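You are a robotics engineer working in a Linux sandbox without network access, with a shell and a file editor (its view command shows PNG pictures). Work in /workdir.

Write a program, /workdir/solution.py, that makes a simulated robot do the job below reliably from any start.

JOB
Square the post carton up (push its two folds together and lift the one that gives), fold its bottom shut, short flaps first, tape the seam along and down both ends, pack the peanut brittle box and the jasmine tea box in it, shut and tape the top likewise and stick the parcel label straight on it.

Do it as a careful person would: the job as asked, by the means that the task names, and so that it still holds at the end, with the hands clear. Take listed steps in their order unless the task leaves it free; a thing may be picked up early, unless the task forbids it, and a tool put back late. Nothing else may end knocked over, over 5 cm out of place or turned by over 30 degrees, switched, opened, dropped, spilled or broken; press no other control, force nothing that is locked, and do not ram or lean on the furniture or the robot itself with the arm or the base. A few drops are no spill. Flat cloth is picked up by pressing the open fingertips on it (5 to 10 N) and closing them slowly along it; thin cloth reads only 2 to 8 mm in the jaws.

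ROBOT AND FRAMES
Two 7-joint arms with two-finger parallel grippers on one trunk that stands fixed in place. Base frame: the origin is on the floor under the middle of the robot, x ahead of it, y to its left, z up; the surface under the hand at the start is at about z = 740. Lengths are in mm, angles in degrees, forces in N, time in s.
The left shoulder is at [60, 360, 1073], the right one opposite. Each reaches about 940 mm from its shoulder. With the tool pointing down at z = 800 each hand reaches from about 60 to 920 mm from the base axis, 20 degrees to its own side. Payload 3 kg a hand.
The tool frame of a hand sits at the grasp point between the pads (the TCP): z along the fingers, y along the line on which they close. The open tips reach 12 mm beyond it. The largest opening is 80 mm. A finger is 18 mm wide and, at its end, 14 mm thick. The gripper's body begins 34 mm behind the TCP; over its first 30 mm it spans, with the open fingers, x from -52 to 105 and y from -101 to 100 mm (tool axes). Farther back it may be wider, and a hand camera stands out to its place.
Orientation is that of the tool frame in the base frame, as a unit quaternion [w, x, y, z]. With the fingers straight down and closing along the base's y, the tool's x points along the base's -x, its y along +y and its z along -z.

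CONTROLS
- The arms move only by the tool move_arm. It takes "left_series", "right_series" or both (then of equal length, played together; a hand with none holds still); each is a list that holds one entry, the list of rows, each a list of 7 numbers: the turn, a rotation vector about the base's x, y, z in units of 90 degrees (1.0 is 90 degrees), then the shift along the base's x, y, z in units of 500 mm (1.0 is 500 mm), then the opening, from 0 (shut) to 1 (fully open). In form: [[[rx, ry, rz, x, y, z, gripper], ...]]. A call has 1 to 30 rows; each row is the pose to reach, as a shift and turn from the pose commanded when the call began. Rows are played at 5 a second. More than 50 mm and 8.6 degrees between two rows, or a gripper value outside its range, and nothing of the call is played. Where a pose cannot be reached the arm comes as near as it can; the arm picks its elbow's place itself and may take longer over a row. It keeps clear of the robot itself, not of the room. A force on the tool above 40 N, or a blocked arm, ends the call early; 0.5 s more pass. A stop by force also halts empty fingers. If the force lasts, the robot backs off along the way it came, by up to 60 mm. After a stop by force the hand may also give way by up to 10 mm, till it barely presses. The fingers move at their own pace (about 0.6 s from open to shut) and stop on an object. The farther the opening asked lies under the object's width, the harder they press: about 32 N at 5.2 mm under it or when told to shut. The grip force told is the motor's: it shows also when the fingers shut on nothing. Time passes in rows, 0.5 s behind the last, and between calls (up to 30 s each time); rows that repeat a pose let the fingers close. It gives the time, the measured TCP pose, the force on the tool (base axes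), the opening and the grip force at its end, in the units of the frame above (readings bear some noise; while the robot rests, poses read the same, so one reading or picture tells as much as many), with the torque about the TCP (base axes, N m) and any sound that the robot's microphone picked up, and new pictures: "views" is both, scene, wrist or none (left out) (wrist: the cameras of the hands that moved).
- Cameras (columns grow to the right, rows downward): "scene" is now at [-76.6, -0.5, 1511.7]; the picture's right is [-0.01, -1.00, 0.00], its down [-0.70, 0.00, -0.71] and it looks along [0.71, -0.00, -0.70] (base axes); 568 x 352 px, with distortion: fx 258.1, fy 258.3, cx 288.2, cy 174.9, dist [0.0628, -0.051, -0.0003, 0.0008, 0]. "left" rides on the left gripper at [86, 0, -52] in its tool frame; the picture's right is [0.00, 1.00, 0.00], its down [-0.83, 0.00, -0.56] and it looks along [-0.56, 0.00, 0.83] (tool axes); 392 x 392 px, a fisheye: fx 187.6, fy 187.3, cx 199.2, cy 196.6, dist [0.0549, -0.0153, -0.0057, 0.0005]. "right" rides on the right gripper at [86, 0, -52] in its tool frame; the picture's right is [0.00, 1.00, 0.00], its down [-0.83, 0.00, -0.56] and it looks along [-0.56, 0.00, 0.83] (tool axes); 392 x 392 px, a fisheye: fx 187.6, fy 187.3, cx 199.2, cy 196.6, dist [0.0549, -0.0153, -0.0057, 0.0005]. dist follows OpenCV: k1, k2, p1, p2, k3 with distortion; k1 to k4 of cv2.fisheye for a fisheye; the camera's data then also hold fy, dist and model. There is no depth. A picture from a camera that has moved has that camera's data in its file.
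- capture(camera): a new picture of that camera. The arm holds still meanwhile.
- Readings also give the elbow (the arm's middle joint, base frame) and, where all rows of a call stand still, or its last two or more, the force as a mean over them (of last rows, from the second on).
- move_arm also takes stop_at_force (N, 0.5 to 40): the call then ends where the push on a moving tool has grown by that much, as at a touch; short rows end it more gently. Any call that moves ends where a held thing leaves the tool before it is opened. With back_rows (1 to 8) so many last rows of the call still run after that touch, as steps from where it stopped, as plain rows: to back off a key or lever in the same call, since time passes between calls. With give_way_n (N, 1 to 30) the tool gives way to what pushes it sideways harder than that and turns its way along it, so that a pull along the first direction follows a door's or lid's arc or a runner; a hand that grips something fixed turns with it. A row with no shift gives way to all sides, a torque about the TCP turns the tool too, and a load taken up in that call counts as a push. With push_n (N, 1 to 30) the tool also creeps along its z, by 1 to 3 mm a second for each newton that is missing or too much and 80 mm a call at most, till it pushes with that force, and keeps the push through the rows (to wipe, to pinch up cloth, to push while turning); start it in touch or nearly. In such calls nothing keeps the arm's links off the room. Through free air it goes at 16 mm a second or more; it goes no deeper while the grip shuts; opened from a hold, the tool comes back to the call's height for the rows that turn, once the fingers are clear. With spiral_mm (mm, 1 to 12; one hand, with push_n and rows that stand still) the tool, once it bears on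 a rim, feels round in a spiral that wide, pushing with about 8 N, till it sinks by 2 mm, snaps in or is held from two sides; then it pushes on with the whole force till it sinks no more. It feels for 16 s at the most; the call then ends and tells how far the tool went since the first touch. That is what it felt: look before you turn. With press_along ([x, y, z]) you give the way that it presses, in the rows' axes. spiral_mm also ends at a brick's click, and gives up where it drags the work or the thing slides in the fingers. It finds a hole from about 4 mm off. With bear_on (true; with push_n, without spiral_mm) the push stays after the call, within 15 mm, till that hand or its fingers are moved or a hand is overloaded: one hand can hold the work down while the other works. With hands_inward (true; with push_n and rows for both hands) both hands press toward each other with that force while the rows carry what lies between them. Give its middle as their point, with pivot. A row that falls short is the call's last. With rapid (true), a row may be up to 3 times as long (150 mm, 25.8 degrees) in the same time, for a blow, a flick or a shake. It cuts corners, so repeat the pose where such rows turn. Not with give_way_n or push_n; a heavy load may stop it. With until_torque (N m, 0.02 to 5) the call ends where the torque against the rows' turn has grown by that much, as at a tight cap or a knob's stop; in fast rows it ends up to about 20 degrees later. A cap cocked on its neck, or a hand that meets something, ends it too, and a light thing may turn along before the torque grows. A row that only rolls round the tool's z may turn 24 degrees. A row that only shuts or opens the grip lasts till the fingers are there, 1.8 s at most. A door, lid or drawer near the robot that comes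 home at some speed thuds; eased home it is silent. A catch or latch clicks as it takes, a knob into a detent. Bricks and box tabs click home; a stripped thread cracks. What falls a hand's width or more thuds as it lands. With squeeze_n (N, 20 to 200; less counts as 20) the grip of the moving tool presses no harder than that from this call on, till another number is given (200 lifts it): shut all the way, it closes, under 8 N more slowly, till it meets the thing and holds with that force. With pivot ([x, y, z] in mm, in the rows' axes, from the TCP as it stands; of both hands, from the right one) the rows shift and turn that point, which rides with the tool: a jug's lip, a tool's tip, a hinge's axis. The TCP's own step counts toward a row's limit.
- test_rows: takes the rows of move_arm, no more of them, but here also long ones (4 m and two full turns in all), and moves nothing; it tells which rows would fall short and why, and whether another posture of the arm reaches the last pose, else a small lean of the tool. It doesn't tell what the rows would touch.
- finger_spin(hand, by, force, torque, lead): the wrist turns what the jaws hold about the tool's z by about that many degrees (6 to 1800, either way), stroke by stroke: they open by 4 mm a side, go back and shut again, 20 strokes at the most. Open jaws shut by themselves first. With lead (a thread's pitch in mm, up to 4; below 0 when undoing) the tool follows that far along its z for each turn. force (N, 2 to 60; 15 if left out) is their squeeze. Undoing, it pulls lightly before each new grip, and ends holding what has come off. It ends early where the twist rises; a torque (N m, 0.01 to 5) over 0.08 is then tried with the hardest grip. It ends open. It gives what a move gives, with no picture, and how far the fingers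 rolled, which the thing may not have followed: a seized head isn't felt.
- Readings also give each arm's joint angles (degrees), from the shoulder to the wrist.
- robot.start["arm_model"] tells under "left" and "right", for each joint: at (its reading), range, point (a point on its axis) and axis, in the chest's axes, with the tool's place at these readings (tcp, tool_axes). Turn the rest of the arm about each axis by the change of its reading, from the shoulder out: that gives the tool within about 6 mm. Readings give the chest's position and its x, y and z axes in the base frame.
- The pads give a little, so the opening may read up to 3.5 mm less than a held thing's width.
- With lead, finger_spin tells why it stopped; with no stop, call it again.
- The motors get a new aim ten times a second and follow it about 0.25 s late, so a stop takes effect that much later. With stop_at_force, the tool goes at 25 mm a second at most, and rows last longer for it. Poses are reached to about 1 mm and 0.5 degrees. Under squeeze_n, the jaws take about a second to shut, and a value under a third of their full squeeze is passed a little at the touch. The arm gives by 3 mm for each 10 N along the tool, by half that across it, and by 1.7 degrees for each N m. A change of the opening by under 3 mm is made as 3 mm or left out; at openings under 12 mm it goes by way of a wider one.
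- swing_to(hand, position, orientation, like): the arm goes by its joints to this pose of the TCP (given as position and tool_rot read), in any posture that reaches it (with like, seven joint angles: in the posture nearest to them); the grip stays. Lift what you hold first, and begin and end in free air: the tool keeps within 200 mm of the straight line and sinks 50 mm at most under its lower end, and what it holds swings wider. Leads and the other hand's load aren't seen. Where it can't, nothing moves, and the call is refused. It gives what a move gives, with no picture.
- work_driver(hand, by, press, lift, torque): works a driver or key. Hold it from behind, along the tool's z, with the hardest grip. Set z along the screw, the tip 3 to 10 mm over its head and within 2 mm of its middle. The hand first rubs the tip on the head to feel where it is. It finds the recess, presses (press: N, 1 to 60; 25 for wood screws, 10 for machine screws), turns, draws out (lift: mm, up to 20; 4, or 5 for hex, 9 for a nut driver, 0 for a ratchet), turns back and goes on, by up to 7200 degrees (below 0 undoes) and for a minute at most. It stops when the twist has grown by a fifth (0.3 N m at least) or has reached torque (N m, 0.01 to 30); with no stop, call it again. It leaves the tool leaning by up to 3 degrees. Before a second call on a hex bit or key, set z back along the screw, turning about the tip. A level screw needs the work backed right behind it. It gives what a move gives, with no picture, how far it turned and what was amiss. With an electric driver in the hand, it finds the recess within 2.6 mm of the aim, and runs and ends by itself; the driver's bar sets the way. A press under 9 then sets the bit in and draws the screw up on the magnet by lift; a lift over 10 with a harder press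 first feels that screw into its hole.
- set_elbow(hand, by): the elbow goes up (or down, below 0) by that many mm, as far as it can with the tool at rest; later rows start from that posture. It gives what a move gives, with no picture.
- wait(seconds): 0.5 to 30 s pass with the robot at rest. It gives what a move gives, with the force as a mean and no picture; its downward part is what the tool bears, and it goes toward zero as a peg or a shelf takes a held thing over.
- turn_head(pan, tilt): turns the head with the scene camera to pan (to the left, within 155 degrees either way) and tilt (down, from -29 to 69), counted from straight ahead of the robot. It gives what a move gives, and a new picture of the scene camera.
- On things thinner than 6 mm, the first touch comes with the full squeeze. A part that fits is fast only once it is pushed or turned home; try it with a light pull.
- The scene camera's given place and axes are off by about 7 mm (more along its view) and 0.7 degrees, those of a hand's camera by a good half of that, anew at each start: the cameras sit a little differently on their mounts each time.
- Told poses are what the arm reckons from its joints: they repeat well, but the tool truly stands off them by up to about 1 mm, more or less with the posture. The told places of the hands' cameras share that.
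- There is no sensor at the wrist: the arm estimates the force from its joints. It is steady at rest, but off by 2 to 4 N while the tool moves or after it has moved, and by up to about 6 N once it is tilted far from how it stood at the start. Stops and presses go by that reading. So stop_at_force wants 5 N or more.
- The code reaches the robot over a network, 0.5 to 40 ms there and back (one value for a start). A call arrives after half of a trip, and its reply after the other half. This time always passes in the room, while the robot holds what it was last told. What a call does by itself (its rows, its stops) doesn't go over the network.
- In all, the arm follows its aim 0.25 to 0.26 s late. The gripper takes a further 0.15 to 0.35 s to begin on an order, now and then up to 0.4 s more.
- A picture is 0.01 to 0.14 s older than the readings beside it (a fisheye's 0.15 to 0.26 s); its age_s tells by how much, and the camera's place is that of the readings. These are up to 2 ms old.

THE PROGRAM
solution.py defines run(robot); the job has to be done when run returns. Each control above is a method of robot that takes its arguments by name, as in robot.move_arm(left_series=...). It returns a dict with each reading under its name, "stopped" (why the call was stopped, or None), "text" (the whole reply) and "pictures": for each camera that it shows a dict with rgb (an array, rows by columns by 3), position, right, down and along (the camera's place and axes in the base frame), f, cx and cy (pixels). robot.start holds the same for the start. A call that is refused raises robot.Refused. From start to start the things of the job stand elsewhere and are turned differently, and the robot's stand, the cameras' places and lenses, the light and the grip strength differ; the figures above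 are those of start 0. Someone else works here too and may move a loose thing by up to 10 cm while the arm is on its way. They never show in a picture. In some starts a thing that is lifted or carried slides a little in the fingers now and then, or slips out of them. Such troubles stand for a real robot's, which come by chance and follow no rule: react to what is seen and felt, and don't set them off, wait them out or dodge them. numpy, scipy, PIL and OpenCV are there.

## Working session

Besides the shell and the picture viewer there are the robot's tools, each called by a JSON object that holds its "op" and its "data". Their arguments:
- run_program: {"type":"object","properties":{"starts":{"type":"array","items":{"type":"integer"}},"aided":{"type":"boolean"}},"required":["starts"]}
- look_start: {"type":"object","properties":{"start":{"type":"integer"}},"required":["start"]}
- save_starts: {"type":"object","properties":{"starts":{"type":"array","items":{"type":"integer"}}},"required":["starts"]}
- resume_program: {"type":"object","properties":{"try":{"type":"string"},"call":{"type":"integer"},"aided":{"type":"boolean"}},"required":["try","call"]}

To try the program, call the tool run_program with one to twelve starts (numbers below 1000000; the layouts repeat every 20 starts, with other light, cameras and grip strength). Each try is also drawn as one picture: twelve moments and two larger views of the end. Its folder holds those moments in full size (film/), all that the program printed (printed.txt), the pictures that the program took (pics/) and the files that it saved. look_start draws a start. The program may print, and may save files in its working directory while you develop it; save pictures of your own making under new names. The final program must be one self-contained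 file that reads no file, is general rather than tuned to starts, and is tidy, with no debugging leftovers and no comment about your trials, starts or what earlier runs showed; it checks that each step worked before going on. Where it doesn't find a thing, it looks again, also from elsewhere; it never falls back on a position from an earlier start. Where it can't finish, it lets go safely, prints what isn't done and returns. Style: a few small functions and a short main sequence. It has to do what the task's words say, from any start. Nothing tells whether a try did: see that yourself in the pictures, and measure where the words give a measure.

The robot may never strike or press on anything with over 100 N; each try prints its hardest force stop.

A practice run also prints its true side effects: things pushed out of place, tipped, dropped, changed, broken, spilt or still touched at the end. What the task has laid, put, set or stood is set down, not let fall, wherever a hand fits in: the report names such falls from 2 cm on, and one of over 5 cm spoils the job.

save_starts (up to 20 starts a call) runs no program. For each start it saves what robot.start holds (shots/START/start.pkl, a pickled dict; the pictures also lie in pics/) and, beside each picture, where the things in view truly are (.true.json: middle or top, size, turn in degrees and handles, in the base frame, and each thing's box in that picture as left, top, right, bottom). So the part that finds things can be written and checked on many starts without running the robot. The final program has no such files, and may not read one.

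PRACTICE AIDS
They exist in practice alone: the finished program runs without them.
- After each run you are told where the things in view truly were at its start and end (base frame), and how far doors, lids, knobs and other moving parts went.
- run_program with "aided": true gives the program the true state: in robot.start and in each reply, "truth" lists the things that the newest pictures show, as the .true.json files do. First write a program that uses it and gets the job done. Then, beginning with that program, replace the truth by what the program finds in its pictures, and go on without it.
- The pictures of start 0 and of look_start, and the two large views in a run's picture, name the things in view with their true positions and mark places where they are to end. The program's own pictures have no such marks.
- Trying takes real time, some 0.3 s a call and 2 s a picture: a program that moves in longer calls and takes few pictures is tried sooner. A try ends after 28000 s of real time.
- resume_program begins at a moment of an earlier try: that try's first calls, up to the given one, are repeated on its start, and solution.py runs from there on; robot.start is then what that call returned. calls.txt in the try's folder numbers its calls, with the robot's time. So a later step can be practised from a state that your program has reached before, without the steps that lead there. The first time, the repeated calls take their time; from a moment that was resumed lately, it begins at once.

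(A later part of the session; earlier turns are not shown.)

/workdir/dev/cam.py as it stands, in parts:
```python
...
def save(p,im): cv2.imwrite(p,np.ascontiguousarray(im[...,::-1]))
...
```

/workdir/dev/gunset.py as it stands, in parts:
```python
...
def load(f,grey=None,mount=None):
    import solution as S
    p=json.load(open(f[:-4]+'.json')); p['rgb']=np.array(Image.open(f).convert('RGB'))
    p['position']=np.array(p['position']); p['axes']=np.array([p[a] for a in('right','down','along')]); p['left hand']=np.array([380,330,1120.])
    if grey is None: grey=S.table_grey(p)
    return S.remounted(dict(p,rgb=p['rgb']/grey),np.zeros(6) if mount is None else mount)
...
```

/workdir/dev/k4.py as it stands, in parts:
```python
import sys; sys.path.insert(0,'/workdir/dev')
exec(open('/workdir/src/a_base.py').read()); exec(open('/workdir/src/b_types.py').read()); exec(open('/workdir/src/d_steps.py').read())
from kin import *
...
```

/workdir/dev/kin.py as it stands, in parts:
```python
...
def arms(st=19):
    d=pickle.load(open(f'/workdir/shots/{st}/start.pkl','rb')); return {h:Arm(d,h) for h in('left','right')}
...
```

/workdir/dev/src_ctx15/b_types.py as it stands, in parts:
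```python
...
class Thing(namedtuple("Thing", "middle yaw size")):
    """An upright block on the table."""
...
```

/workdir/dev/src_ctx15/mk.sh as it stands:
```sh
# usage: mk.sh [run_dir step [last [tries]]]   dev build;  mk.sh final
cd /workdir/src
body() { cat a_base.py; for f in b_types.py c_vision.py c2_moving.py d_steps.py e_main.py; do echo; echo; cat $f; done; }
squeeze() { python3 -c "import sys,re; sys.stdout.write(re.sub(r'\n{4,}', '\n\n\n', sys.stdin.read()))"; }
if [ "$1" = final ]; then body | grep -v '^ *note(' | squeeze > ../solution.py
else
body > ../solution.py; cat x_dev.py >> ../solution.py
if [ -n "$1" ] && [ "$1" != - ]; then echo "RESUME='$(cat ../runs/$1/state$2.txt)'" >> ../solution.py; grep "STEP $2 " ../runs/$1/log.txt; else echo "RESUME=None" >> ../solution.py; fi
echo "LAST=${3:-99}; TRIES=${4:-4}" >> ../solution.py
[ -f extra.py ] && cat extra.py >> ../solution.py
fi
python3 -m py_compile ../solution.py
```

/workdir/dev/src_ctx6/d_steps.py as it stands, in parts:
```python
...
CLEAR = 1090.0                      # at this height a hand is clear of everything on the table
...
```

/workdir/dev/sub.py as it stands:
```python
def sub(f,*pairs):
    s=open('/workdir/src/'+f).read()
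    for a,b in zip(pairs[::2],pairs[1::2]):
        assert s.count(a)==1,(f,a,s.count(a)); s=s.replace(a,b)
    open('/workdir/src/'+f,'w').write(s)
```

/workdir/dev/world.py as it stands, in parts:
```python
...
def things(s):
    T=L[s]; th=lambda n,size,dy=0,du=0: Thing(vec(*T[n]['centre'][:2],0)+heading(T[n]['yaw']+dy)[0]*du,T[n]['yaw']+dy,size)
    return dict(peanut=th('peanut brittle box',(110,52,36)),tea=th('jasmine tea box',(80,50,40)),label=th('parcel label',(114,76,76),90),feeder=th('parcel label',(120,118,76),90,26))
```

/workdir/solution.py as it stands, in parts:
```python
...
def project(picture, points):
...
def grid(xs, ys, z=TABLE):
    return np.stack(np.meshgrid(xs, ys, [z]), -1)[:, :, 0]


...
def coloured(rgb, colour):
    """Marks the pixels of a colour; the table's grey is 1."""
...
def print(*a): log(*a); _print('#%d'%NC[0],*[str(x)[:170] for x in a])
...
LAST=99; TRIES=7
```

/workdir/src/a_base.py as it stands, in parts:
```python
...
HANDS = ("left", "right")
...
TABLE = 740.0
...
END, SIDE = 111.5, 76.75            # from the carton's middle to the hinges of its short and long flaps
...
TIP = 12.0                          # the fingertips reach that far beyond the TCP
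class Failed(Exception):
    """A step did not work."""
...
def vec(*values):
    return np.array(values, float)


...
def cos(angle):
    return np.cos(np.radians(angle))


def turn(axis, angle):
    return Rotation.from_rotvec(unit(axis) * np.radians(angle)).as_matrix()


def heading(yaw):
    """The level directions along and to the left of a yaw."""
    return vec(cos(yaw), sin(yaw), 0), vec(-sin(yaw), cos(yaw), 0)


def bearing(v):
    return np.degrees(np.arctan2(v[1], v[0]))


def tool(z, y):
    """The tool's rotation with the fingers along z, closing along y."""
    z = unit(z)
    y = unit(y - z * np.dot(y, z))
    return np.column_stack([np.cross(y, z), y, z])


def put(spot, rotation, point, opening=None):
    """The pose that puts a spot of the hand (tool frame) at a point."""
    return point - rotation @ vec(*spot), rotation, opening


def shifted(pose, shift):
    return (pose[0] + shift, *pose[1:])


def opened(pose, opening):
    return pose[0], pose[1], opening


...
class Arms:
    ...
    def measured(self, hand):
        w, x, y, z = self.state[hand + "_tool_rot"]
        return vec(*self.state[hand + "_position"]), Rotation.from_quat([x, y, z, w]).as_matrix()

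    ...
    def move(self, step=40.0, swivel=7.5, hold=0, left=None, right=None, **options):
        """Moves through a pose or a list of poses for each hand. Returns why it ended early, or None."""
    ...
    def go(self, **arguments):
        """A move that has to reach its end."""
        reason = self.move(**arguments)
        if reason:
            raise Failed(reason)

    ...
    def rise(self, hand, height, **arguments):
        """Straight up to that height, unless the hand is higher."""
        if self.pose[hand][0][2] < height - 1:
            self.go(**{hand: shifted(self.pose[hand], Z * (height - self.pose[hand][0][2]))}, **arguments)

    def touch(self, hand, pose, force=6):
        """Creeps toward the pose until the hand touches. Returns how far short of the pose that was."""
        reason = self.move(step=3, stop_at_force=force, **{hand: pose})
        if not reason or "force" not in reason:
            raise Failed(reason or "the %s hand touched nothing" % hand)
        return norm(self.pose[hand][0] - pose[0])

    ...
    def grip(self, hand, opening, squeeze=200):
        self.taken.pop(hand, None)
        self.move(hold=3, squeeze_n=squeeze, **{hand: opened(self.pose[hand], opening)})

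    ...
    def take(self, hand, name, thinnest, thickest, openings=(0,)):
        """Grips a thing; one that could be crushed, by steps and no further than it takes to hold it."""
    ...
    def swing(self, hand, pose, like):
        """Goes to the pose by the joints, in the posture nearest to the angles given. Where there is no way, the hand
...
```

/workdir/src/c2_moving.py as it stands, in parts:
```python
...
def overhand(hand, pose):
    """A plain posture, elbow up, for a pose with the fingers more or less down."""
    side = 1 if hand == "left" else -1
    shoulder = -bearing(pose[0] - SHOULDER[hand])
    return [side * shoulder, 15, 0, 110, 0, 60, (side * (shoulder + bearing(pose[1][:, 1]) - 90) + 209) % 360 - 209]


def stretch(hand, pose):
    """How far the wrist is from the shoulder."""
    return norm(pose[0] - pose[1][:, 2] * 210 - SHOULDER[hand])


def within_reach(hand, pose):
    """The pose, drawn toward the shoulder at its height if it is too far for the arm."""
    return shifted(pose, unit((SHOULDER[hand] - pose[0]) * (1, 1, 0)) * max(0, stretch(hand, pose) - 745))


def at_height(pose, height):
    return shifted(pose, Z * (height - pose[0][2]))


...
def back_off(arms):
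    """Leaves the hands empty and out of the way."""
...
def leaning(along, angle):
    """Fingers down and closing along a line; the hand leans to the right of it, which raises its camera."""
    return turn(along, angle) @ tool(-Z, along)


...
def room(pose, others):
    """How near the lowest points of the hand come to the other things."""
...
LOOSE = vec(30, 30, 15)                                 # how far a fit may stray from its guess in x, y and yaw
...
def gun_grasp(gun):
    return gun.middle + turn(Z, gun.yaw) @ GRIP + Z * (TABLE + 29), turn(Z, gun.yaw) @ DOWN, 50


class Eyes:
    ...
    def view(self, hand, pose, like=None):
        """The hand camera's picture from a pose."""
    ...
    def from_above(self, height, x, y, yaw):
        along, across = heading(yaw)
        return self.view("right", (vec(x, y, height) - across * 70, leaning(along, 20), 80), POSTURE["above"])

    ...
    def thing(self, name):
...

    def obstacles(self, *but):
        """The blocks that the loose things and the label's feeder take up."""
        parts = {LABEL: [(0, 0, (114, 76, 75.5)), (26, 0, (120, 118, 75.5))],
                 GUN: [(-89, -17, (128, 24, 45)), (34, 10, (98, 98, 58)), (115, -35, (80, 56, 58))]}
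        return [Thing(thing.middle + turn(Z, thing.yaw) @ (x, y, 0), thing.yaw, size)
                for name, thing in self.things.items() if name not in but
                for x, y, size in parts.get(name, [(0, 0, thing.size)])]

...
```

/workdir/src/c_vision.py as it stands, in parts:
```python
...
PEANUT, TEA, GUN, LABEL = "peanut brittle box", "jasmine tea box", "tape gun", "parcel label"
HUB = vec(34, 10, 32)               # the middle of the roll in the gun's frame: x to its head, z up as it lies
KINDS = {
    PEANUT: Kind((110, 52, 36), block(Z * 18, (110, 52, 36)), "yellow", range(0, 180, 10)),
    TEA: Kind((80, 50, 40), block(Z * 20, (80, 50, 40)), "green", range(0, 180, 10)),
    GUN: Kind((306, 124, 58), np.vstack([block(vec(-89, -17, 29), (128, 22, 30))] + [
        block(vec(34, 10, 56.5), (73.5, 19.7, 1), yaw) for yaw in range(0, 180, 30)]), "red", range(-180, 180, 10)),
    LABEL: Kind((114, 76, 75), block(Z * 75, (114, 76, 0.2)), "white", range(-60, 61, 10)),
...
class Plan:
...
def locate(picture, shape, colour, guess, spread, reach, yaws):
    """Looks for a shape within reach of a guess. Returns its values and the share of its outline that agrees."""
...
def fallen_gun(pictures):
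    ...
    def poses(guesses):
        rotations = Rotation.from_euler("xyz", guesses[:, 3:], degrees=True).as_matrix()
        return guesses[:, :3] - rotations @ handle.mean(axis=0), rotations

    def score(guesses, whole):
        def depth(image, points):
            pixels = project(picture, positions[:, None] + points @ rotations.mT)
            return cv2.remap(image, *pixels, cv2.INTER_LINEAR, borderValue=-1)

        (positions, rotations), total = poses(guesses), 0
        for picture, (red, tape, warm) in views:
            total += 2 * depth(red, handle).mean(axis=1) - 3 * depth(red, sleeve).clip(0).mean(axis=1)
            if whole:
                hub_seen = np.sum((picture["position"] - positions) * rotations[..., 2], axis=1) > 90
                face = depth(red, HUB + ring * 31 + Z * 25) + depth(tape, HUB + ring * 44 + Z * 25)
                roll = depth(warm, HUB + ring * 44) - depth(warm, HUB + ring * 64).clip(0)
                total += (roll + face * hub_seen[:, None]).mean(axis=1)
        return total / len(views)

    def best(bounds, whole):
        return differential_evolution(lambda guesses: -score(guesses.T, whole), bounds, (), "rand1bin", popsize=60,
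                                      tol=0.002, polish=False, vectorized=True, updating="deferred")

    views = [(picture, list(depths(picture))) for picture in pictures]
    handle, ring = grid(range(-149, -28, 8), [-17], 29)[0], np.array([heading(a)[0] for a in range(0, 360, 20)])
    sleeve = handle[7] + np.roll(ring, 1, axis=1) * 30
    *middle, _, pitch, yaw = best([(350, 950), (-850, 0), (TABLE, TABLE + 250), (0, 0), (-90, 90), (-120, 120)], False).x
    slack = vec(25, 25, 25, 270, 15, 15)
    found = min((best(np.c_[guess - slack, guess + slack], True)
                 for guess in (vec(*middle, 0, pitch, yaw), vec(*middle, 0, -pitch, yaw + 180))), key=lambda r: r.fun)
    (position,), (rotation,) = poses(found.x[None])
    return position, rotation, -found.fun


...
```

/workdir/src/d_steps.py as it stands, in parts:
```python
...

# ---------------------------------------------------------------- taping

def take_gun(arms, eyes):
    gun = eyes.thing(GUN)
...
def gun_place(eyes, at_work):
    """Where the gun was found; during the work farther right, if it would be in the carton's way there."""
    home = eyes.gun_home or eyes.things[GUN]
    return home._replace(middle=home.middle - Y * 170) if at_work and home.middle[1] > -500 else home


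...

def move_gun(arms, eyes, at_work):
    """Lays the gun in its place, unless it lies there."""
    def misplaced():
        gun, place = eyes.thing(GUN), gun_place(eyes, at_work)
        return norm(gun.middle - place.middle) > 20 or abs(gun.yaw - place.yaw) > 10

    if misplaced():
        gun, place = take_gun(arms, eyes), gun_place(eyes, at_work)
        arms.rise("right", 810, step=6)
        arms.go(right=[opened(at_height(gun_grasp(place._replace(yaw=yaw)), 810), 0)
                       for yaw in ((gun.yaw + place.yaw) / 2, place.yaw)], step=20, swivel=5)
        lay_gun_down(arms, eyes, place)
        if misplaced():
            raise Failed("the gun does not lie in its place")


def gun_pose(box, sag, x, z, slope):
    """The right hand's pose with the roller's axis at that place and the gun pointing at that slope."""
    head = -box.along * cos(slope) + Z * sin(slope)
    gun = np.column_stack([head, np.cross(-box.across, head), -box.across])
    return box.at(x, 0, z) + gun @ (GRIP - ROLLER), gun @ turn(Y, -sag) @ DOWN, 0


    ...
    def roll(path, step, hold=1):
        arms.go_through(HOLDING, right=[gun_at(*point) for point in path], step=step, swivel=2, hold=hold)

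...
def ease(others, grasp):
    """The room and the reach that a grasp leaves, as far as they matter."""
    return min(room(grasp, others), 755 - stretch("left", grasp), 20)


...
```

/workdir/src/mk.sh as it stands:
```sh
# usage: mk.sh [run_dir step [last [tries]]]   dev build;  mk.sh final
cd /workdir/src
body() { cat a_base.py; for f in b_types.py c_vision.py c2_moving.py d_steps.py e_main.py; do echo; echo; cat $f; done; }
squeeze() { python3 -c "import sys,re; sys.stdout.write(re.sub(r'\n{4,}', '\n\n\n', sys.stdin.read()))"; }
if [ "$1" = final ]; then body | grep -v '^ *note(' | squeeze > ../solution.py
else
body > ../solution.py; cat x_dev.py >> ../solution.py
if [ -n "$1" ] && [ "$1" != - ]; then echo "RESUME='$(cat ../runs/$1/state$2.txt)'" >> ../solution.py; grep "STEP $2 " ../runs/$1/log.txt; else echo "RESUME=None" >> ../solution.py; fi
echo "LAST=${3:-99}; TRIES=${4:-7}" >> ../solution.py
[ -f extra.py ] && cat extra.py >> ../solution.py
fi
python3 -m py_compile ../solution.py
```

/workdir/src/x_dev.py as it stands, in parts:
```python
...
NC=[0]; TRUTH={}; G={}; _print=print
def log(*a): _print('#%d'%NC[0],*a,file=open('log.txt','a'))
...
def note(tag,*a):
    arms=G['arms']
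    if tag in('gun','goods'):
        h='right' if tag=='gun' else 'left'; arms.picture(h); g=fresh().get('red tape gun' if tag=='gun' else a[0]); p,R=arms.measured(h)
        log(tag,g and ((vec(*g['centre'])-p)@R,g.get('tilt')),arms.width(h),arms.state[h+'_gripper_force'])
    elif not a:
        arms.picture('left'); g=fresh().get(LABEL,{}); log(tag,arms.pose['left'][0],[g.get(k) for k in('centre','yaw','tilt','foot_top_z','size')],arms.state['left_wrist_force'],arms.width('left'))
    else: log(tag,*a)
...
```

View /tmp/m.png

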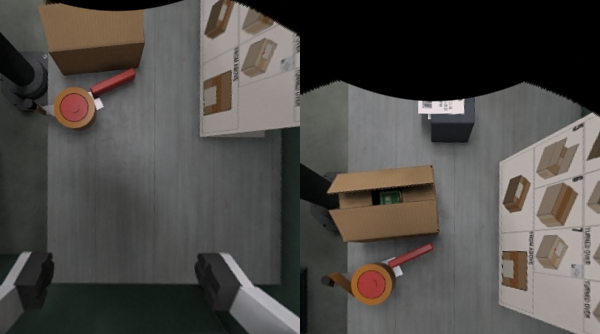

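```bash
cd /workdir/dev; python3 - <<'EOF'
from sub import sub
sub('c_vision.py','''        return differential_evolution(lambda guesses: -score(guesses.T, whole), bounds, (), "rand1bin", popsize=60,
                                      tol=0.002, polish=False, vectorized=True, updating="deferred")
''','''        return differential_evolution(lambda guesses: -score(guesses.T, whole), bounds, (), "rand1bin", tol=0.002,
                                      popsize=25 if whole else 80, polish=False, vectorized=True, updating="deferred")
''','''    *middle, _, pitch, yaw = best([(350, 950), (-850, 0), (TABLE, TABLE + 250), (0, 0), (-90, 90), (-120, 120)], False).x
    slack = vec(25, 25, 25, 270, 15, 15)
''','''    anywhere = (300, 950), (-900, 0), (TABLE, TABLE + 250), (0, 0), (-90, 90), (-120, 120)
    (*middle, _, pitch, yaw), slack = best(anywhere, False).x, vec(25, 25, 25, 270, 15, 15)
''')
sub('c2_moving.py','''    def obstacles(self, *but):
''','''    def gun_in_place(self):
        """Whether the gun lies flat where it was left."""
        last, kind = self.things[GUN], KINDS[GUN]
        picture = self.view("right", shifted(gun_grasp(last), Z * 240))
        (x, y, yaw), share = locate(picture, partial(placed, kind.blocks), kind.colour, vec(*last.middle[:2], last.yaw),
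                                    LOOSE, 130, kind.yaws)
        if share < 0.85 or norm(vec(x, y, 0) - last.middle) > 25 or abs(yaw - last.yaw) > 15:
            return False
        self.things[GUN] = Thing(vec(x, y, 0), yaw, kind.size)
        return True

    def gun_anywhere(self):
        """The gun's position and rotation, however it lies."""
        spots = (600, -120), (700, -330), (450, -330), (450, -560), (650, -560)
        position, rotation, score = fallen_gun([self.from_above(1120, x, y, 0) for x, y in spots])
        note("fallen", position, rotation[:, 0] * 100, rotation[:, 2] * 100, score)
        if score < 0.5:
            raise Failed("the gun is not to be seen")
        return position, rotation

    def obstacles(self, *but):
''')
sub('d_steps.py','''def move_gun(arms, eyes, at_work):
    """Lays the gun in its place, unless it lies there."""
    def misplaced():
        gun, place = eyes.thing(GUN), gun_place(eyes, at_work)
''','''def ease(eyes, pose):
    """The least of the right hand's margins at a pose: to the things round it, of its reach and of its wrist's turn."""
    others = [*eyes.obstacles(GUN), Thing(vec(np.polyval(eyes.leaflet, -270) + 75, -270, 0),
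                                          -bearing((1, eyes.leaflet[0])), (150, 460, 265))]
    if eyes.box:
        others.append(Thing(eyes.box.middle, eyes.box.yaw, (2 * END, 2 * SIDE, eyes.box.hinge + 30 - TABLE)))
    return min(room(pose, others), 765 - stretch("right", pose), 155 - abs(overhand("right", pose)[6] + 45))


def come_down(arms, pose):
    above = within_reach("right", at_height(pose, CLEAR))
    arms.swing("right", above, overhand("right", above))
    arms.go(right=pose, step=5, stop_at_force=12)


def drag_gun(arms, eyes, roll, axis):
    """Presses on the gun's roll and draws it out into the open; one on its edge so that it tips over hub up."""
    press = max((put((0, 0, TIP), leaning(heading(yaw)[0], -10), roll + Z * 25, 0) for yaw in range(0, 360, 30)),
                key=partial(ease, eyes))
    note("drag", roll, ease(eyes, press))
    if ease(eyes, press) < 0:
        raise Failed("the gun lies where the hand cannot get at it")
    come_down(arms, shifted(press, Z * 50))
    arms.touch("right", shifted(press, -Z * 15))
    aside = -(eyes.box.across if eyes.box else Y) * max(0, roll[1] - OPEN_SPOT[1] - 150)
    path = [shifted(arms.pose["right"], way * (1, 1, 0)) for way in (aside, OPEN_SPOT - roll, OPEN_SPOT - roll - axis * 70)]
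    arms.move(right=path, step=8, push_n=12, press_along=[0, 0, -1])
    arms.rise("right", CLEAR)


def relay_gun(arms, eyes, grasp, side):
    """Lifts the gun by the end of its handle, so that it swings head down in the jaws, and lays it down hub up."""
    def laying(height, angle):
        position = end + ahead * 290 * cos(angle) + Z * (height - end[2]) * cos(angle)
        return position, turn(left, -45 * cos(angle)) @ tool(-Z, left * side), 0

    come_down(arms, grasp)
    arms.take("right", GUN, 18, 26)
    gun = Thing(OPEN_SPOT, -40, KINDS[GUN].size)
    (ahead, left), end = heading(gun.yaw), gun.middle + turn(Z, gun.yaw) @ HANDLE_END + Z * TABLE
    arms.go(right=within_reach("right", at_height(opened(grasp, 0), 1290)), step=15)
    high = at_height(laying(0, 90), 1290)
    arms.swing("right", high, overhand("right", high))
    arms.go(right=[within_reach("right", laying(1200, 0)), laying(1070, 0)], step=20, swivel=4)
    arms.touch("right", laying(980, 0))
    height = arms.pose["right"][0][2]
    note("nose", height)
    arms.move(right=[laying(height, angle) for angle in range(10, 91, 5)], step=10, hold=2)
    arms.grip("right", 50)
    eyes.things[GUN] = gun


def ready_gun(arms, eyes):
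    """The gun, lying flat with room for the hand. One that has fallen is first made to lie so."""
    for _ in range(6):
        if eyes.gun_in_place():
            return eyes.things[GUN]
        position, rotation = eyes.gun_anywhere()
        gun = Thing(position * (1, 1, 0), bearing(rotation[:, 0]), KINDS[GUN].size)
        if rotation[2, 2] > 0.97 and position[2] < TABLE + 12 and abs(gun.yaw) < 70 and ease(eyes, gun_grasp(gun)) > 5:
            eyes.things[GUN] = gun
            return gun
        grasps = {side: (position + rotation @ HANDLE_END, tool(-Z, rotation[:, 1] * side), 50) for side in (1, -1)}
        side = max(grasps, key=lambda side: ease(eyes, grasps[side]))
        note("ease", [ease(eyes, g) for g in grasps.values()], rotation[2, 1])
        if abs(rotation[2, 1]) < 0.25 and ease(eyes, grasps[side]) > 8:
            relay_gun(arms, eyes, grasps[side], side)
        else:
            drag_gun(arms, eyes, position + rotation @ HUB, rotation[:, 2])
    raise Failed("the gun does not come to lie flat")


def move_gun(arms, eyes, at_work):
    """Lays the gun in its place, unless it lies there."""
    def misplaced():
        gun, place = ready_gun(arms, eyes), gun_place(eyes, at_work)
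''','''# ---------------------------------------------------------------- taping
''','''# ---------------------------------------------------------------- handling the gun

HANDLE_END = vec(-141, -17, 29)
OPEN_SPOT = vec(600, -640, 0)       # on the free part of the table, to the right of the work

''','''def gun_pose(box, sag, x, z, slope):''','''# ---------------------------------------------------------------- taping

def gun_pose(box, sag, x, z, slope):''')
EOF
cat > res.sh <<'EOF'
# res.sh RUN STEP [LAST] [python statements]: resume mid-step after a lost gun
cat > /workdir/src/extra.py <<EOG
_job=job
def job(arms,eyes):
    J=_job(arms,eyes); name,step=J[$2]; first=[1]
    def exp():
        if first:
            first.pop(); arms.pose={h:(*arms.measured(h),80) for h in HANDS}; back_off(arms)
            $4
        step()
    J[$2]=name,exp
    return J
_fg=fallen_gun
def fallen_gun(P):
    pickle.dump((P,TRUTH.get('red tape gun')),open('views%d.pkl'%NC[0],'wb')); log('truth',TRUTH.get('red tape gun')); return _fg(P)
EOG
cd /workdir/src; sh mk.sh $1 $2 ${3:-99} 3; rm extra.py
EOF
sh res.sh 133_start239 13 14 "eyes.box=eyes.box.folded(left=45,right=45,near=85,far=85); eyes.standing()"; awk 'length>120' ../src/*_[bvms]*.py | grep -v note | cut -c1-60
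```

```text
#377 STEP 13 shut and tape the top
    path = [shifted(arms.pose["right"], way * (1, 1, 0)) for
```

{"op": "resume_program", "data": {"try": "133_start239", "call": 505, "aided": true}}

```text
start 239: the program ran to its end; ended at 1053 s after 27 calls; force stops 0; side effects: none; picture: runs/136_start239/film.png
truly, at the start (base frame, mm): post carton middle [642.0, -225.0, 742.0], turned -90.0 degrees; peanut brittle box middle [614.0, 32.0, 758.0], turned -96.0 degrees; post carton inside top [597.0, -225.0, 818.0], turned -90.0 degrees; jasmine tea box middle [525.0, 179.0, 760.0], turned 162.0 degrees; parcel label middle [717.0, 30.0, 815.0], turned -90.0 degrees; post carton back bottom flap middle [553.0, -375.0, 751.0], turned to 0.0 degrees (shut 90.0, open 0.0); post carton back wall middle [642.0, -375.0, 751.0], turned to 178.0 degrees (shut 90.0, open 0.0); label feeder middle [743.0, 30.0, 777.0], turned -90.0 degrees; post carton back top flap middle [731.0, -375.0, 751.0], turned to 0.0 degrees (shut 90.0, open 0.0); post carton front bottom flap middle [553.0, -225.0, 742.0], turned to 0.0 degrees (shut 90.0, open 0.0); post carton left bottom flap middle [557.0, -190.0, 748.0], turned to 0.0 degrees (shut 90.0, open 0.0); red tape gun middle [651.0, -636.0, 769.0], turned 10.0 degrees; post carton left wall middle [642.0, -190.0, 748.0], turned to 2.0 degrees (shut 90.0, open 0.0); post carton front top flap middle [731.0, -225.0, 742.0], turned to 0.0 degrees (shut 90.0, open 0.0); post carton left top flap middle [727.0, -190.0, 748.0], turned to 0.0 degrees (shut 90.0, open 0.0)
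truly, at the end (base frame, mm): post carton middle [601.0, -315.0, 792.0], turned -174.0 degrees; jasmine tea box middle [593.0, -242.0, 799.0], turned 96.0 degrees; parcel label middle [717.0, 30.0, 815.0], turned -90.0 degrees; red tape gun middle [556.0, -448.0, 789.0], turned -174.0 degrees; post carton front top flap middle [598.0, -285.0, 866.0], turned to 52.6 degrees (shut 90.0, open 0.0)
truly, parts that move: post carton back bottom flap turns from 90 (shut) to 0 (open) degrees: 0 at the start, 0 to 90 on the way, 90 at the end; post carton back wall turns from 90 (shut) to 0 (open) degrees: 178 at the start, 90.1 to 178 on the way, 90.1 at the end; post carton back top flap turns from 90 (shut) to 0 (open) degrees: 0 at the start, 0 to 90.3 on the way, 52.5 at the end; post carton front bottom flap turns from 90 (shut) to 0 (open) degrees: 0 at the start, 0 to 90 on the way, 90 at the end; post carton left bottom flap turns from 90 (shut) to 0 (open) degrees: 0 at the start, 0 to 89.7 on the way, 89.7 at the end; post carton left wall turns from 90 (shut) to 0 (open) degrees: 2 at the start, 2 to 89.9 on the way, 89.9 at the end; post carton front top flap turns from 90 (shut) to 0 (open) degrees: 0 at the start, 0 to 90.3 on the way, 52.6 at the end; post carton left top flap turns from 90 (shut) to 0 (open) degrees: 0 at the start, 0 to 87.2 on the way, 87.2 at the end
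#404 NOT DONE shut and tape the top TypeError("'Eyes' object is not iterable")
```

```bash
cd /workdir; tail -22 runs/136_start239/log.txt | cut -c1-250; grep -n "^def " solution.py | awk -F'[ (]' '{print $2}' | sort | uniq -d
```

```text
  File "solution.py", line 1392, in seal
    move_gun(arms, eyes, at_work=True)
    ~~~~~~~~^^^^^^^^^^^^^^^^^^^^^^^^^^
  File "solution.py", line 1300, in move_gun
    if misplaced():
       ~~~~~~~~~^^
  File "solution.py", line 1297, in misplaced
    gun, place = ready_gun(arms, eyes), gun_place(eyes, at_work)
                 ~~~~~~~~~^^^^^^^^^^^^
  File "solution.py", line 1285, in ready_gun
    side = max(grasps, key=lambda side: ease(eyes, grasps[side]))
  File "solution.py", line 1285, in <lambda>
    side = max(grasps, key=lambda side: ease(eyes, grasps[side]))
                                        ~~~~^^^^^^^^^^^^^^^^^^^^
  File "solution.py", line 1509, in ease
    return min(room(grasp, others), 755 - stretch("left", grasp), 20)
               ~~~~^^^^^^^^^^^^^^^
  File "solution.py", line 682, in room
    return min(other.gap(points) for other in others)
                                              ^^^^^^
TypeError: 'Eyes' object is not iterable

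calibrate
ease
fallen_gun
job
locate
run
```

```bash
cd /workdir; python3 - <<'EOF'
import re
s=open('src/d_steps.py').read()
a=s.index('def ease(eyes, pose)'); b=s.index('def move_gun')
part=s[a:b].replace('def ease(','def leeway(').replace('ease(eyes','leeway(eyes').replace('partial(ease,','partial(leeway,')
part=part.replace('''    path = [shifted(arms.pose["right"], way * (1, 1, 0)) for way in (aside, OPEN_SPOT - roll, OPEN_SPOT - roll - axis * 70)]
    arms.move(right=path, step=8, push_n=12, press_along=[0, 0, -1])
''','''    ways = aside, OPEN_SPOT - roll, OPEN_SPOT - roll - axis * 70
    arms.move(right=[shifted(arms.pose["right"], way * (1, 1, 0)) for way in ways], step=8, push_n=12,
              press_along=[0, 0, -1])
''').replace('''        if rotation[2, 2] > 0.97 and position[2] < TABLE + 12 and abs(gun.yaw) < 70 and leeway(eyes, gun_grasp(gun)) > 5:
''','''        flat = rotation[2, 2] > 0.97 and position[2] < TABLE + 12
        if flat and abs(gun.yaw) < 70 and leeway(eyes, gun_grasp(gun)) > 5:
''')
open('src/d_steps.py','w').write(s[:a]+part+s[b:])
EOF
grep -n "fallen\|truth" runs/136_start239/log.txt | cut -c1-300; cd dev; sh res.sh 133_start239 13 14 "eyes.box=eyes.box.folded(left=45,right=45,near=85,far=85); eyes.standing()"
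```

```text
4:#404 truth {'name': 'red tape gun', 'centre': [556.0, -448.0, 789.0], 'size': [307.0, 125.0, 58.0], 'yaw': -174.0, 'tilt': 90, 'foot_top_z': [676.0, 903.0], 'handles': [[649.0, -438.0, 772.0]], 'call': 404}
5:#404 fallen [ 550.2 -419.3  803.6] [-89.2  -8.6  44.3] [  9.2 -99.6  -0.8] 1.0774418115615845
#377 STEP 13 shut and tape the top
```

{"op": "resume_program", "data": {"try": "133_start239", "call": 505, "aided": true}}

```text
start 239: the program ran to its end; ended at 1155 s after 72 calls; force stops 0; side effects: none; picture: runs/137_start239/film.png
truly, at the start (base frame, mm): post carton middle [642.0, -225.0, 742.0], turned -90.0 degrees; peanut brittle box middle [614.0, 32.0, 758.0], turned -96.0 degrees; post carton inside top [597.0, -225.0, 818.0], turned -90.0 degrees; jasmine tea box middle [525.0, 179.0, 760.0], turned 162.0 degrees; parcel label middle [717.0, 30.0, 815.0], turned -90.0 degrees; post carton back bottom flap middle [553.0, -375.0, 751.0], turned to 0.0 degrees (shut 90.0, open 0.0); post carton back wall middle [642.0, -375.0, 751.0], turned to 178.0 degrees (shut 90.0, open 0.0); label feeder middle [743.0, 30.0, 777.0], turned -90.0 degrees; post carton back top flap middle [731.0, -375.0, 751.0], turned to 0.0 degrees (shut 90.0, open 0.0); post carton front bottom flap middle [553.0, -225.0, 742.0], turned to 0.0 degrees (shut 90.0, open 0.0); post carton left bottom flap middle [557.0, -190.0, 748.0], turned to 0.0 degrees (shut 90.0, open 0.0); red tape gun middle [651.0, -636.0, 769.0], turned 10.0 degrees; post carton left wall middle [642.0, -190.0, 748.0], turned to 2.0 degrees (shut 90.0, open 0.0); post carton front top flap middle [731.0, -225.0, 742.0], turned to 0.0 degrees (shut 90.0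, open 0.0); post carton left top flap middle [727.0, -190.0, 748.0], turned to 0.0 degrees (shut 90.0, open 0.0)
truly, at the end (base frame, mm): post carton middle [601.0, -315.0, 792.0], turned -174.0 degrees; jasmine tea box middle [593.0, -242.0, 799.0], turned 96.0 degrees; parcel label middle [717.0, 30.0, 815.0], turned -90.0 degrees; red tape gun middle [556.0, -497.0, 767.0], turned 174.0 degrees; post carton front top flap middle [598.0, -285.0, 866.0], turned to 52.6 degrees (shut 90.0, open 0.0); post carton right top flap middle [520.0, -247.0, 841.0], turned to 87.2 degrees (shut 90.0, open 0.0)
truly, parts that move: post carton back bottom flap turns from 90 (shut) to 0 (open) degrees: 0 at the start, 0 to 90 on the way, 90 at the end; post carton back wall turns from 90 (shut) to 0 (open) degrees: 178 at the start, 90.1 to 178 on the way, 90.1 at the end; post carton back top flap turns from 90 (shut) to 0 (open) degrees: 0 at the start, 0 to 90.3 on the way, 52.5 at the end; post carton front bottom flap turns from 90 (shut) to 0 (open) degrees: 0 at the start, 0 to 90 on the way, 90 at the end; post carton left bottom flap turns from 90 (shut) to 0 (open) degrees: 0 at the start, 0 to 89.7 on the way, 89.7 at the end; post carton left wall turns from 90 (shut) to 0 (open) degrees: 2 at the start, 2 to 89.9 on the way, 89.9 at the end; post carton front top flap turns from 90 (shut) to 0 (open) degrees: 0 at the start, 0 to 90.3 on the way, 52.6 at the end; post carton left top flap turns from 90 (shut) to 0 (open) degrees: 0 at the start, 0 to 87.2 on the way, 87.2 at the end
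#411 Backing off: row 1 steps farther than a row can; nothing moved
#430 Backing off: the gun is not to be seen
#447 Backing off: the gun is not to be seen
#449 NOT DONE shut and tape the top
```

```bash
cd /workdir; cut -c1-300 runs/137_start239/log.txt; sed -n '26,36p' runs/137_start239/joints.txt | cut -c1-200; cat > dev/fg.py <<'EOF'
import sys,pickle,time,numpy as np,cv2
sys.path.insert(0,'/workdir')
import solution as S
from PIL import Image
rows=[]; fg=getattr(S,'_fg',S.fallen_gun)
for d in sys.argv[1:]:
    P,t=pickle.load(open(d,'rb'))
    print({k:t[k] for k in('centre','yaw','tilt','handles')})
    for i in range(3):
        t0=time.time(); p,R,s=fg(P); print(p+R[:,2]*29,R[:,0].round(2).tolist(),R[:,2].round(2).tolist(),round(s,2),round(time.time()-t0,1))
    ims=[]
    for pic in P:
        o=np.uint8(np.clip(pic['rgb']*110,0,255)).copy()
        ring=np.array([S.heading(a)[0] for a in range(0,360,30)])
        for pts,c in ((S.grid(range(-145,-30,16),[-17],29)[0],(0,255,255)),(S.HUB+ring*44+S.Z*25,(0,255,0))):
            u,v=S.project(pic,p+pts@R.T)
            for a,b in zip(u,v): cv2.circle(o,(int(a),int(b)),1,c,-1)
        u,v=S.project(pic,np.array(t['centre'])); u,v=int(np.clip(u,100,292)),int(np.clip(v,100,292))
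        ims.append(cv2.resize(o[v-100:v+100,u-100:u+100],(300,300)))
    rows.append(np.hstack(ims))
Image.fromarray(np.vstack(rows)).save('/tmp/m.png')
EOF
python3 dev/fg.py runs/137_start239/views40*.pkl runs/137_start239/views43*.pkl
```

```text
#377 STEP 13 shut and tape the top
#387   see card fish [ 591.7 -239.2    5.7   90.3   50.1   51.2   84.1   84.1] 0.99 [[601.0, -315.0, -174.0], 52, 53, 87, 87]
#391   see red fish [ 514.9 -503.3   67.7] 0.42 [ 556. -448. -174.]
#404 truth {'name': 'red tape gun', 'centre': [556.0, -448.0, 789.0], 'size': [307.0, 125.0, 58.0], 'yaw': -174.0, 'tilt': 90, 'foot_top_z': [676.0, 903.0], 'handles': [[649.0, -438.0, 772.0]], 'call': 404}
#404 fallen [ 551.2 -419.   803.6] [-87.2  -9.7  47.9] [ 10.1 -99.5  -1.8] 1.0752971172332764
#404 ease [np.float64(73.56948730985638), np.float64(25.59397960660067)] -0.8776692456482902
#404 drag [ 519.9 -454.5  810.5] 91.9759322662917
#411 Backing off: row 1 steps farther than a row can; nothing moved
#417   see red fish [ 546.7 -531.3  173.4] 0.12 [ 556. -497.  174.]
#430 truth {'name': 'red tape gun', 'centre': [556.0, -497.0, 767.0], 'size': [307.0, 125.0, 58.0], 'yaw': 174.0, 'tilt': 176, 'foot_top_z': [727.0, 808.0], 'handles': [[648.0, -524.0, 761.0]], 'call': 430}
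#430 fallen [ 582.9 -471.4  814.1] [-87.1  22.6  43.6] [-48.4 -54.1 -68.8] 0.3675905466079712
#430 Backing off: the gun is not to be seen
#434   see red fish [ 546.4 -531.   173.2] 0.10 [ 556. -497.  174.]
#447 truth {'name': 'red tape gun', 'centre': [556.0, -497.0, 767.0], 'size': [307.0, 125.0, 58.0], 'yaw': 174.0, 'tilt': 176, 'foot_top_z': [727.0, 808.0], 'handles': [[648.0, -524.0, 761.0]], 'call': 447}
#447 fallen [ 581.9 -476.5  816.7] [-88.7  20.8  41.3] [-46.2 -43.6 -77.2] 0.3845246732234955
#447 Backing off: the gun is not to be seen
#449 NOT DONE shut and tape the top
410 move_arm L [1, -43, 2, 150, 2, 73, 3] [379, 330, 1119] F[0, 1, 0] w79.9 R [-23, 36, -3, 111, 17, 37, -130] [598, -619, 781] F[0, 0, 0] w0.0  
412 wait L [1, -43, 2, 150, 2, 73, 3] [379, 330, 1119] F[0, 1, 0] w79.9 R [-23, 36, -3, 111, 17, 37, -130] [597, -618, 781] F[1, 0, 0] w0.0  
413 move_arm L [1, -43, 2, 150, 2, 73, 3] [380, 330, 1119] F[0, 1, 0] w79.9 R [-24, 32, -3, 112, 16, 41, -130] [597, -625, 820] F[1, 0, -2] w0.0  
414 move_arm L [1, -43, 2, 150, 2, 73, 3] [380, 330, 1119] F[0, 0, 0] w79.9 R [-23, 14, -5, 107, 11, 62, -124] [597, -625, 1008] F[0, 1, -2] w0.0  
415 swing_to L [1, -43, 2, 150, 2, 73, 3] [379, 330, 1119] F[0, -1, -1] w79.9 R [-30, -32, -1, 143, 0, 69, -31] [379, -560, 1119] F[0, 0, 0] w0.0  
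416 move_arm L [1, -43, 2, 150, 2, 73, 3] [380, 330, 1119] F[0, 0, -2] w79.9 R [-27, 18, -1, 103, 0, 58, -38] [618, -659, 1009] F[1, 1, 0] w50.4  
418 move_arm L [1, -43, 2, 150, 2, 73, 3] [380, 330, 1119] F[0, 0, -2] w79.9 R [-27, 16, -1, 102, 0, 61, -38] [618, -659, 1029] F[0, 0, 0] w50.4  
419 move_arm L [1, -43, 2, 150, 2, 73, 3] [380, 330, 1119] F[0, 0, -2] w79.9 R [-27, 16, -1, 102, 0, 61, -38] [618, -659, 1030] F[0, 0, 0] w79.9  
420 swing_to L [1, -43, 2, 150, 2, 73, 3] [380, 330, 1119] F[0, 0, -1] w79.9 R [-4, 0, 16, 114, 21, 64, 92] [600, -190, 1119] F[0, 0, 0] w79.9  
421 move_arm L [1, -43, 2, 150, 2, 73, 3] [380, 330, 1119] F[0, 0, -1] w79.9 R [-4, -1, 16, 114, 22, 64, 92] [599, -189, 1120] F[1, 0, 0] w79.9  
423 move_arm L [1, -43, 2, 150, 2, 73, 3] [380, 330, 1119] F[0, 0, 0] w79.9 R [-14, 16, 6, 89, 18, 77, 76] [699, -400, 1119] F[0, 1, -1] w79.9  
{'centre': [556.0, -448.0, 789.0], 'yaw': -174.0, 'tilt': 90, 'handles': [[649.0, -438.0, 772.0]]}
[ 554.2 -447.8  803.2] [-0.87, -0.09, 0.48] [0.1, -0.99, -0.01] 1.07 6.4
[ 554.3 -447.7  803.2] [-0.87, -0.1, 0.48] [0.1, -0.99, -0.02] 1.08 6.2
[ 553.9 -447.7  803.2] [-0.87, -0.1, 0.48] [0.1, -0.99, -0.01] 1.08 6.6
{'centre': [556.0, -497.0, 767.0], 'yaw': 174.0, 'tilt': 176, 'handles': [[648.0, -524.0, 761.0]]}
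[ 568.5 -487.   794.1] [-0.87, 0.23, 0.43] [-0.48, -0.54, -0.69] 0.37 9.6
[ 568.5 -487.2  794.1] [-0.87, 0.22, 0.43] [-0.48, -0.54, -0.69] 0.37 9.8
[ 568.6 -487.1  794. ] [-0.87, 0.22, 0.44] [-0.48, -0.54, -0.69] 0.37 9.8
```

View /tmp/m.png

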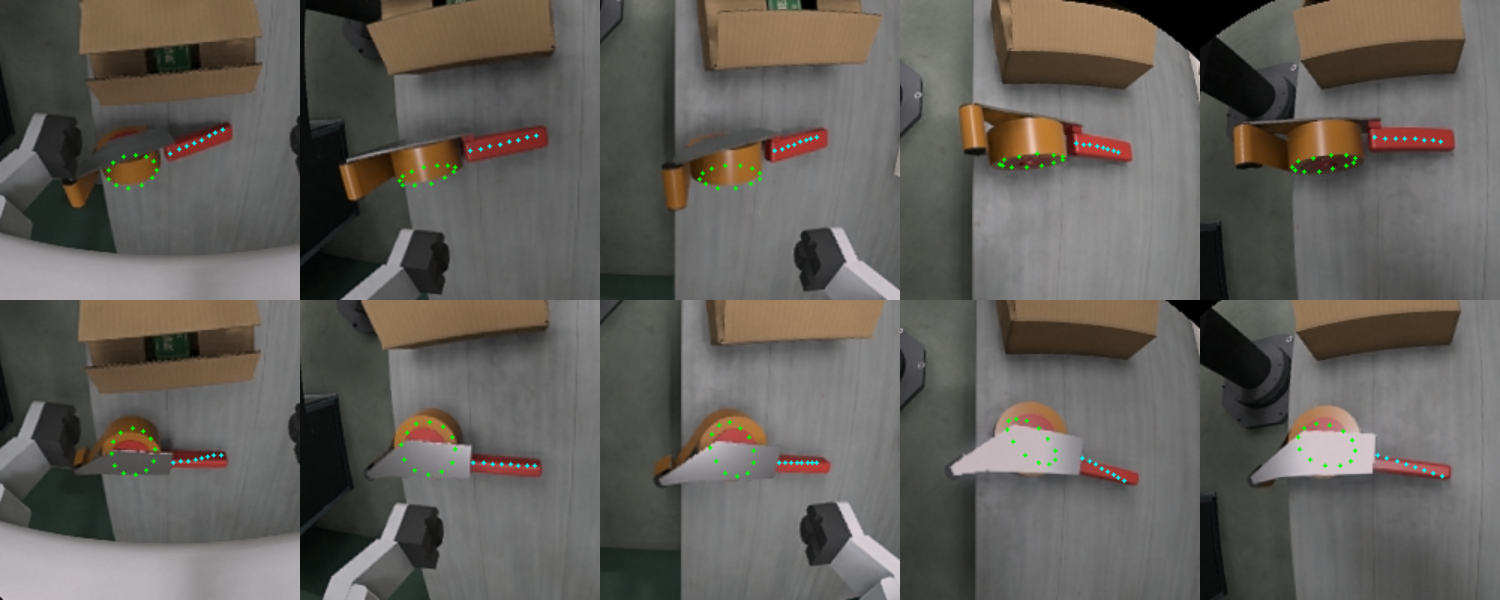

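```bash
cd /workdir/dev; python3 - <<'EOF'
s=open('/workdir/src/c_vision.py').read()
a=s.index('    def score(guesses, whole)'); b=s.index('    def best(bounds')
s=s[:a]+'''    def score(guesses, whole):
        def depth(image, points):
            pixels = project(picture, positions[:, None] + points @ rotations.mT)
            return cv2.remap(image, *pixels, cv2.INTER_LINEAR, borderValue=-1)

        (positions, rotations), total = poses(guesses), 0
        for picture, (red, tape, warm) in views:
            total += 2 * depth(red, handle).mean(axis=1) - 3 * depth(red, sleeve).clip(0).mean(axis=1)
            if whole:
                height = np.sum((picture["position"] - positions) * rotations[..., 2], axis=1)[:, None, None]
                face = HUB + Z * 25 * np.sign(height - HUB[2])
                total += (depth(red, face + arc * 31) + depth(tape, face + arc * 44) + depth(warm, HUB + arc * 44)
                          - depth(warm, HUB + arc * 64).clip(0)).mean(axis=1)
        return total / len(views)

'''+s[b:]
s=s.replace('''    handle, ring = grid(range(-149, -28, 8), [-17], 29)[0], np.array([heading(a)[0] for a in range(0, 360, 20)])
    sleeve = handle[7] + np.roll(ring, 1, axis=1) * 30
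''','''    handle = grid(range(-149, -52, 8), [-17], 29)[0]
    sleeve = handle[6] + np.array([turn(X, angle) @ Y * 30 for angle in range(0, 360, 20)])
    arc = np.array([heading(angle)[0] for angle in range(20, 161, 10)])     # the plate hides the rest from below
''')
open('/workdir/src/c_vision.py','w').write(s)
from sub import sub
sub('d_steps.py','''    ways = aside, OPEN_SPOT - roll, OPEN_SPOT - roll - axis * 70
    arms.move(right=[shifted(arms.pose["right"], way * (1, 1, 0)) for way in ways], step=8, push_n=12,
              press_along=[0, 0, -1])
''','''    for way in aside, OPEN_SPOT - roll, OPEN_SPOT - roll - axis * 70:
        goal = at_height(shifted(press, way), arms.pose["right"][0][2])
        arms.move(right=goal, step=12, push_n=12, press_along=[0, 0, -1])
''')
EOF
cd ../src; sh mk.sh; cd ..;  python3 dev/fg.py runs/137_start239/views40*.pkl runs/137_start239/views43*.pkl runs/13[45]_*/views.pkl
```

```text
{'centre': [556.0, -448.0, 789.0], 'yaw': -174.0, 'tilt': 90, 'handles': [[649.0, -438.0, 772.0]]}
[ 615.9 -439.2  835.4] [-0.5, -0.04, 0.86] [0.11, -0.99, 0.02] 0.69 3.3
[ 615.4 -439.   835.6] [-0.51, -0.03, 0.86] [0.11, -0.99, 0.03] 0.69 3.4
[ 616.  -439.3  835.4] [-0.5, -0.04, 0.86] [0.11, -0.99, 0.02] 0.69 3.6
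{'centre': [556.0, -497.0, 767.0], 'yaw': 174.0, 'tilt': 176, 'handles': [[648.0, -524.0, 761.0]]}
[ 552.6 -495.   774. ] [-0.99, 0.1, 0.04] [-0.04, 0.0, -1.0] 2.54 3.8
[ 552.8 -495.4  774.1] [-0.99, 0.09, 0.06] [-0.06, -0.01, -1.0] 2.54 3.8
[ 552.8 -495.4  774.7] [-0.99, 0.09, 0.06] [-0.06, -0.01, -1.0] 2.54 3.6
{'centre': [566.0, -416.0, 769.0], 'yaw': -155.0, 'tilt': 0, 'handles': [[644.0, -361.0, 769.0]]}
[ 565.8 -418.4  767.4] [-0.9, -0.42, -0.13] [-0.18, 0.08, 0.98] 2.92 8.8
[ 565.2 -418.2  768.5] [-0.89, -0.43, -0.14] [-0.19, 0.08, 0.98] 2.92 8.4
[ 565.1 -418.3  767.5] [-0.89, -0.43, -0.14] [-0.2, 0.08, 0.98] 2.92 8.8
{'centre': [537.0, -416.0, 807.0], 'yaw': -63.0, 'tilt': 33, 'handles': [[486.0, -350.0, 852.0]]}
[ 535.9 -414.5  797.3] [0.43, -0.79, -0.44] [0.36, -0.3, 0.88] 2.65 6.4
[ 535.8 -414.9  796.7] [0.44, -0.79, -0.43] [0.37, -0.27, 0.89] 2.65 6.2
[ 535.7 -414.3  796.4] [0.44, -0.79, -0.44] [0.37, -0.29, 0.88] 2.65 8.7
```

```bash
cd /workdir; cat > /tmp/dbg.py <<'EOF'
import sys,pickle,glob,numpy as np,cv2
sys.path.insert(0,'/workdir')
import solution as S
from PIL import Image
rows=[]
for f in glob.glob('runs/137_start239/views40*.pkl')+['runs/134_start239/views.pkl']:
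  P,t=pickle.load(open(f,'rb')); ims=[]
  for pic in P:
    o=np.uint8(np.clip(pic['rgb']*110,0,255)).copy()
    red,warm=S.coloured(pic['rgb'],'red'),S.coloured(pic['rgb'],'warm')
    o[warm]=(0,120,0); o[red]=(255,0,0)
    for q in t['centre'],t['handles'][0]:
        u,v=S.project(pic,np.array(q)); cv2.circle(o,(int(u),int(v)),1,(0,255,255),-1)
    u,v=S.project(pic,np.array(t['centre'])); u,v=int(np.clip(u,80,312)),int(np.clip(v,80,312))
    ims.append(cv2.resize(o[v-80:v+80,u-80:u+80],(320,320),interpolation=0))
  rows.append(np.hstack(ims))
Image.fromarray(np.vstack(rows)).save('/tmp/m.png')
EOF
python3 /tmp/dbg.py
```

```text
(no output)
```

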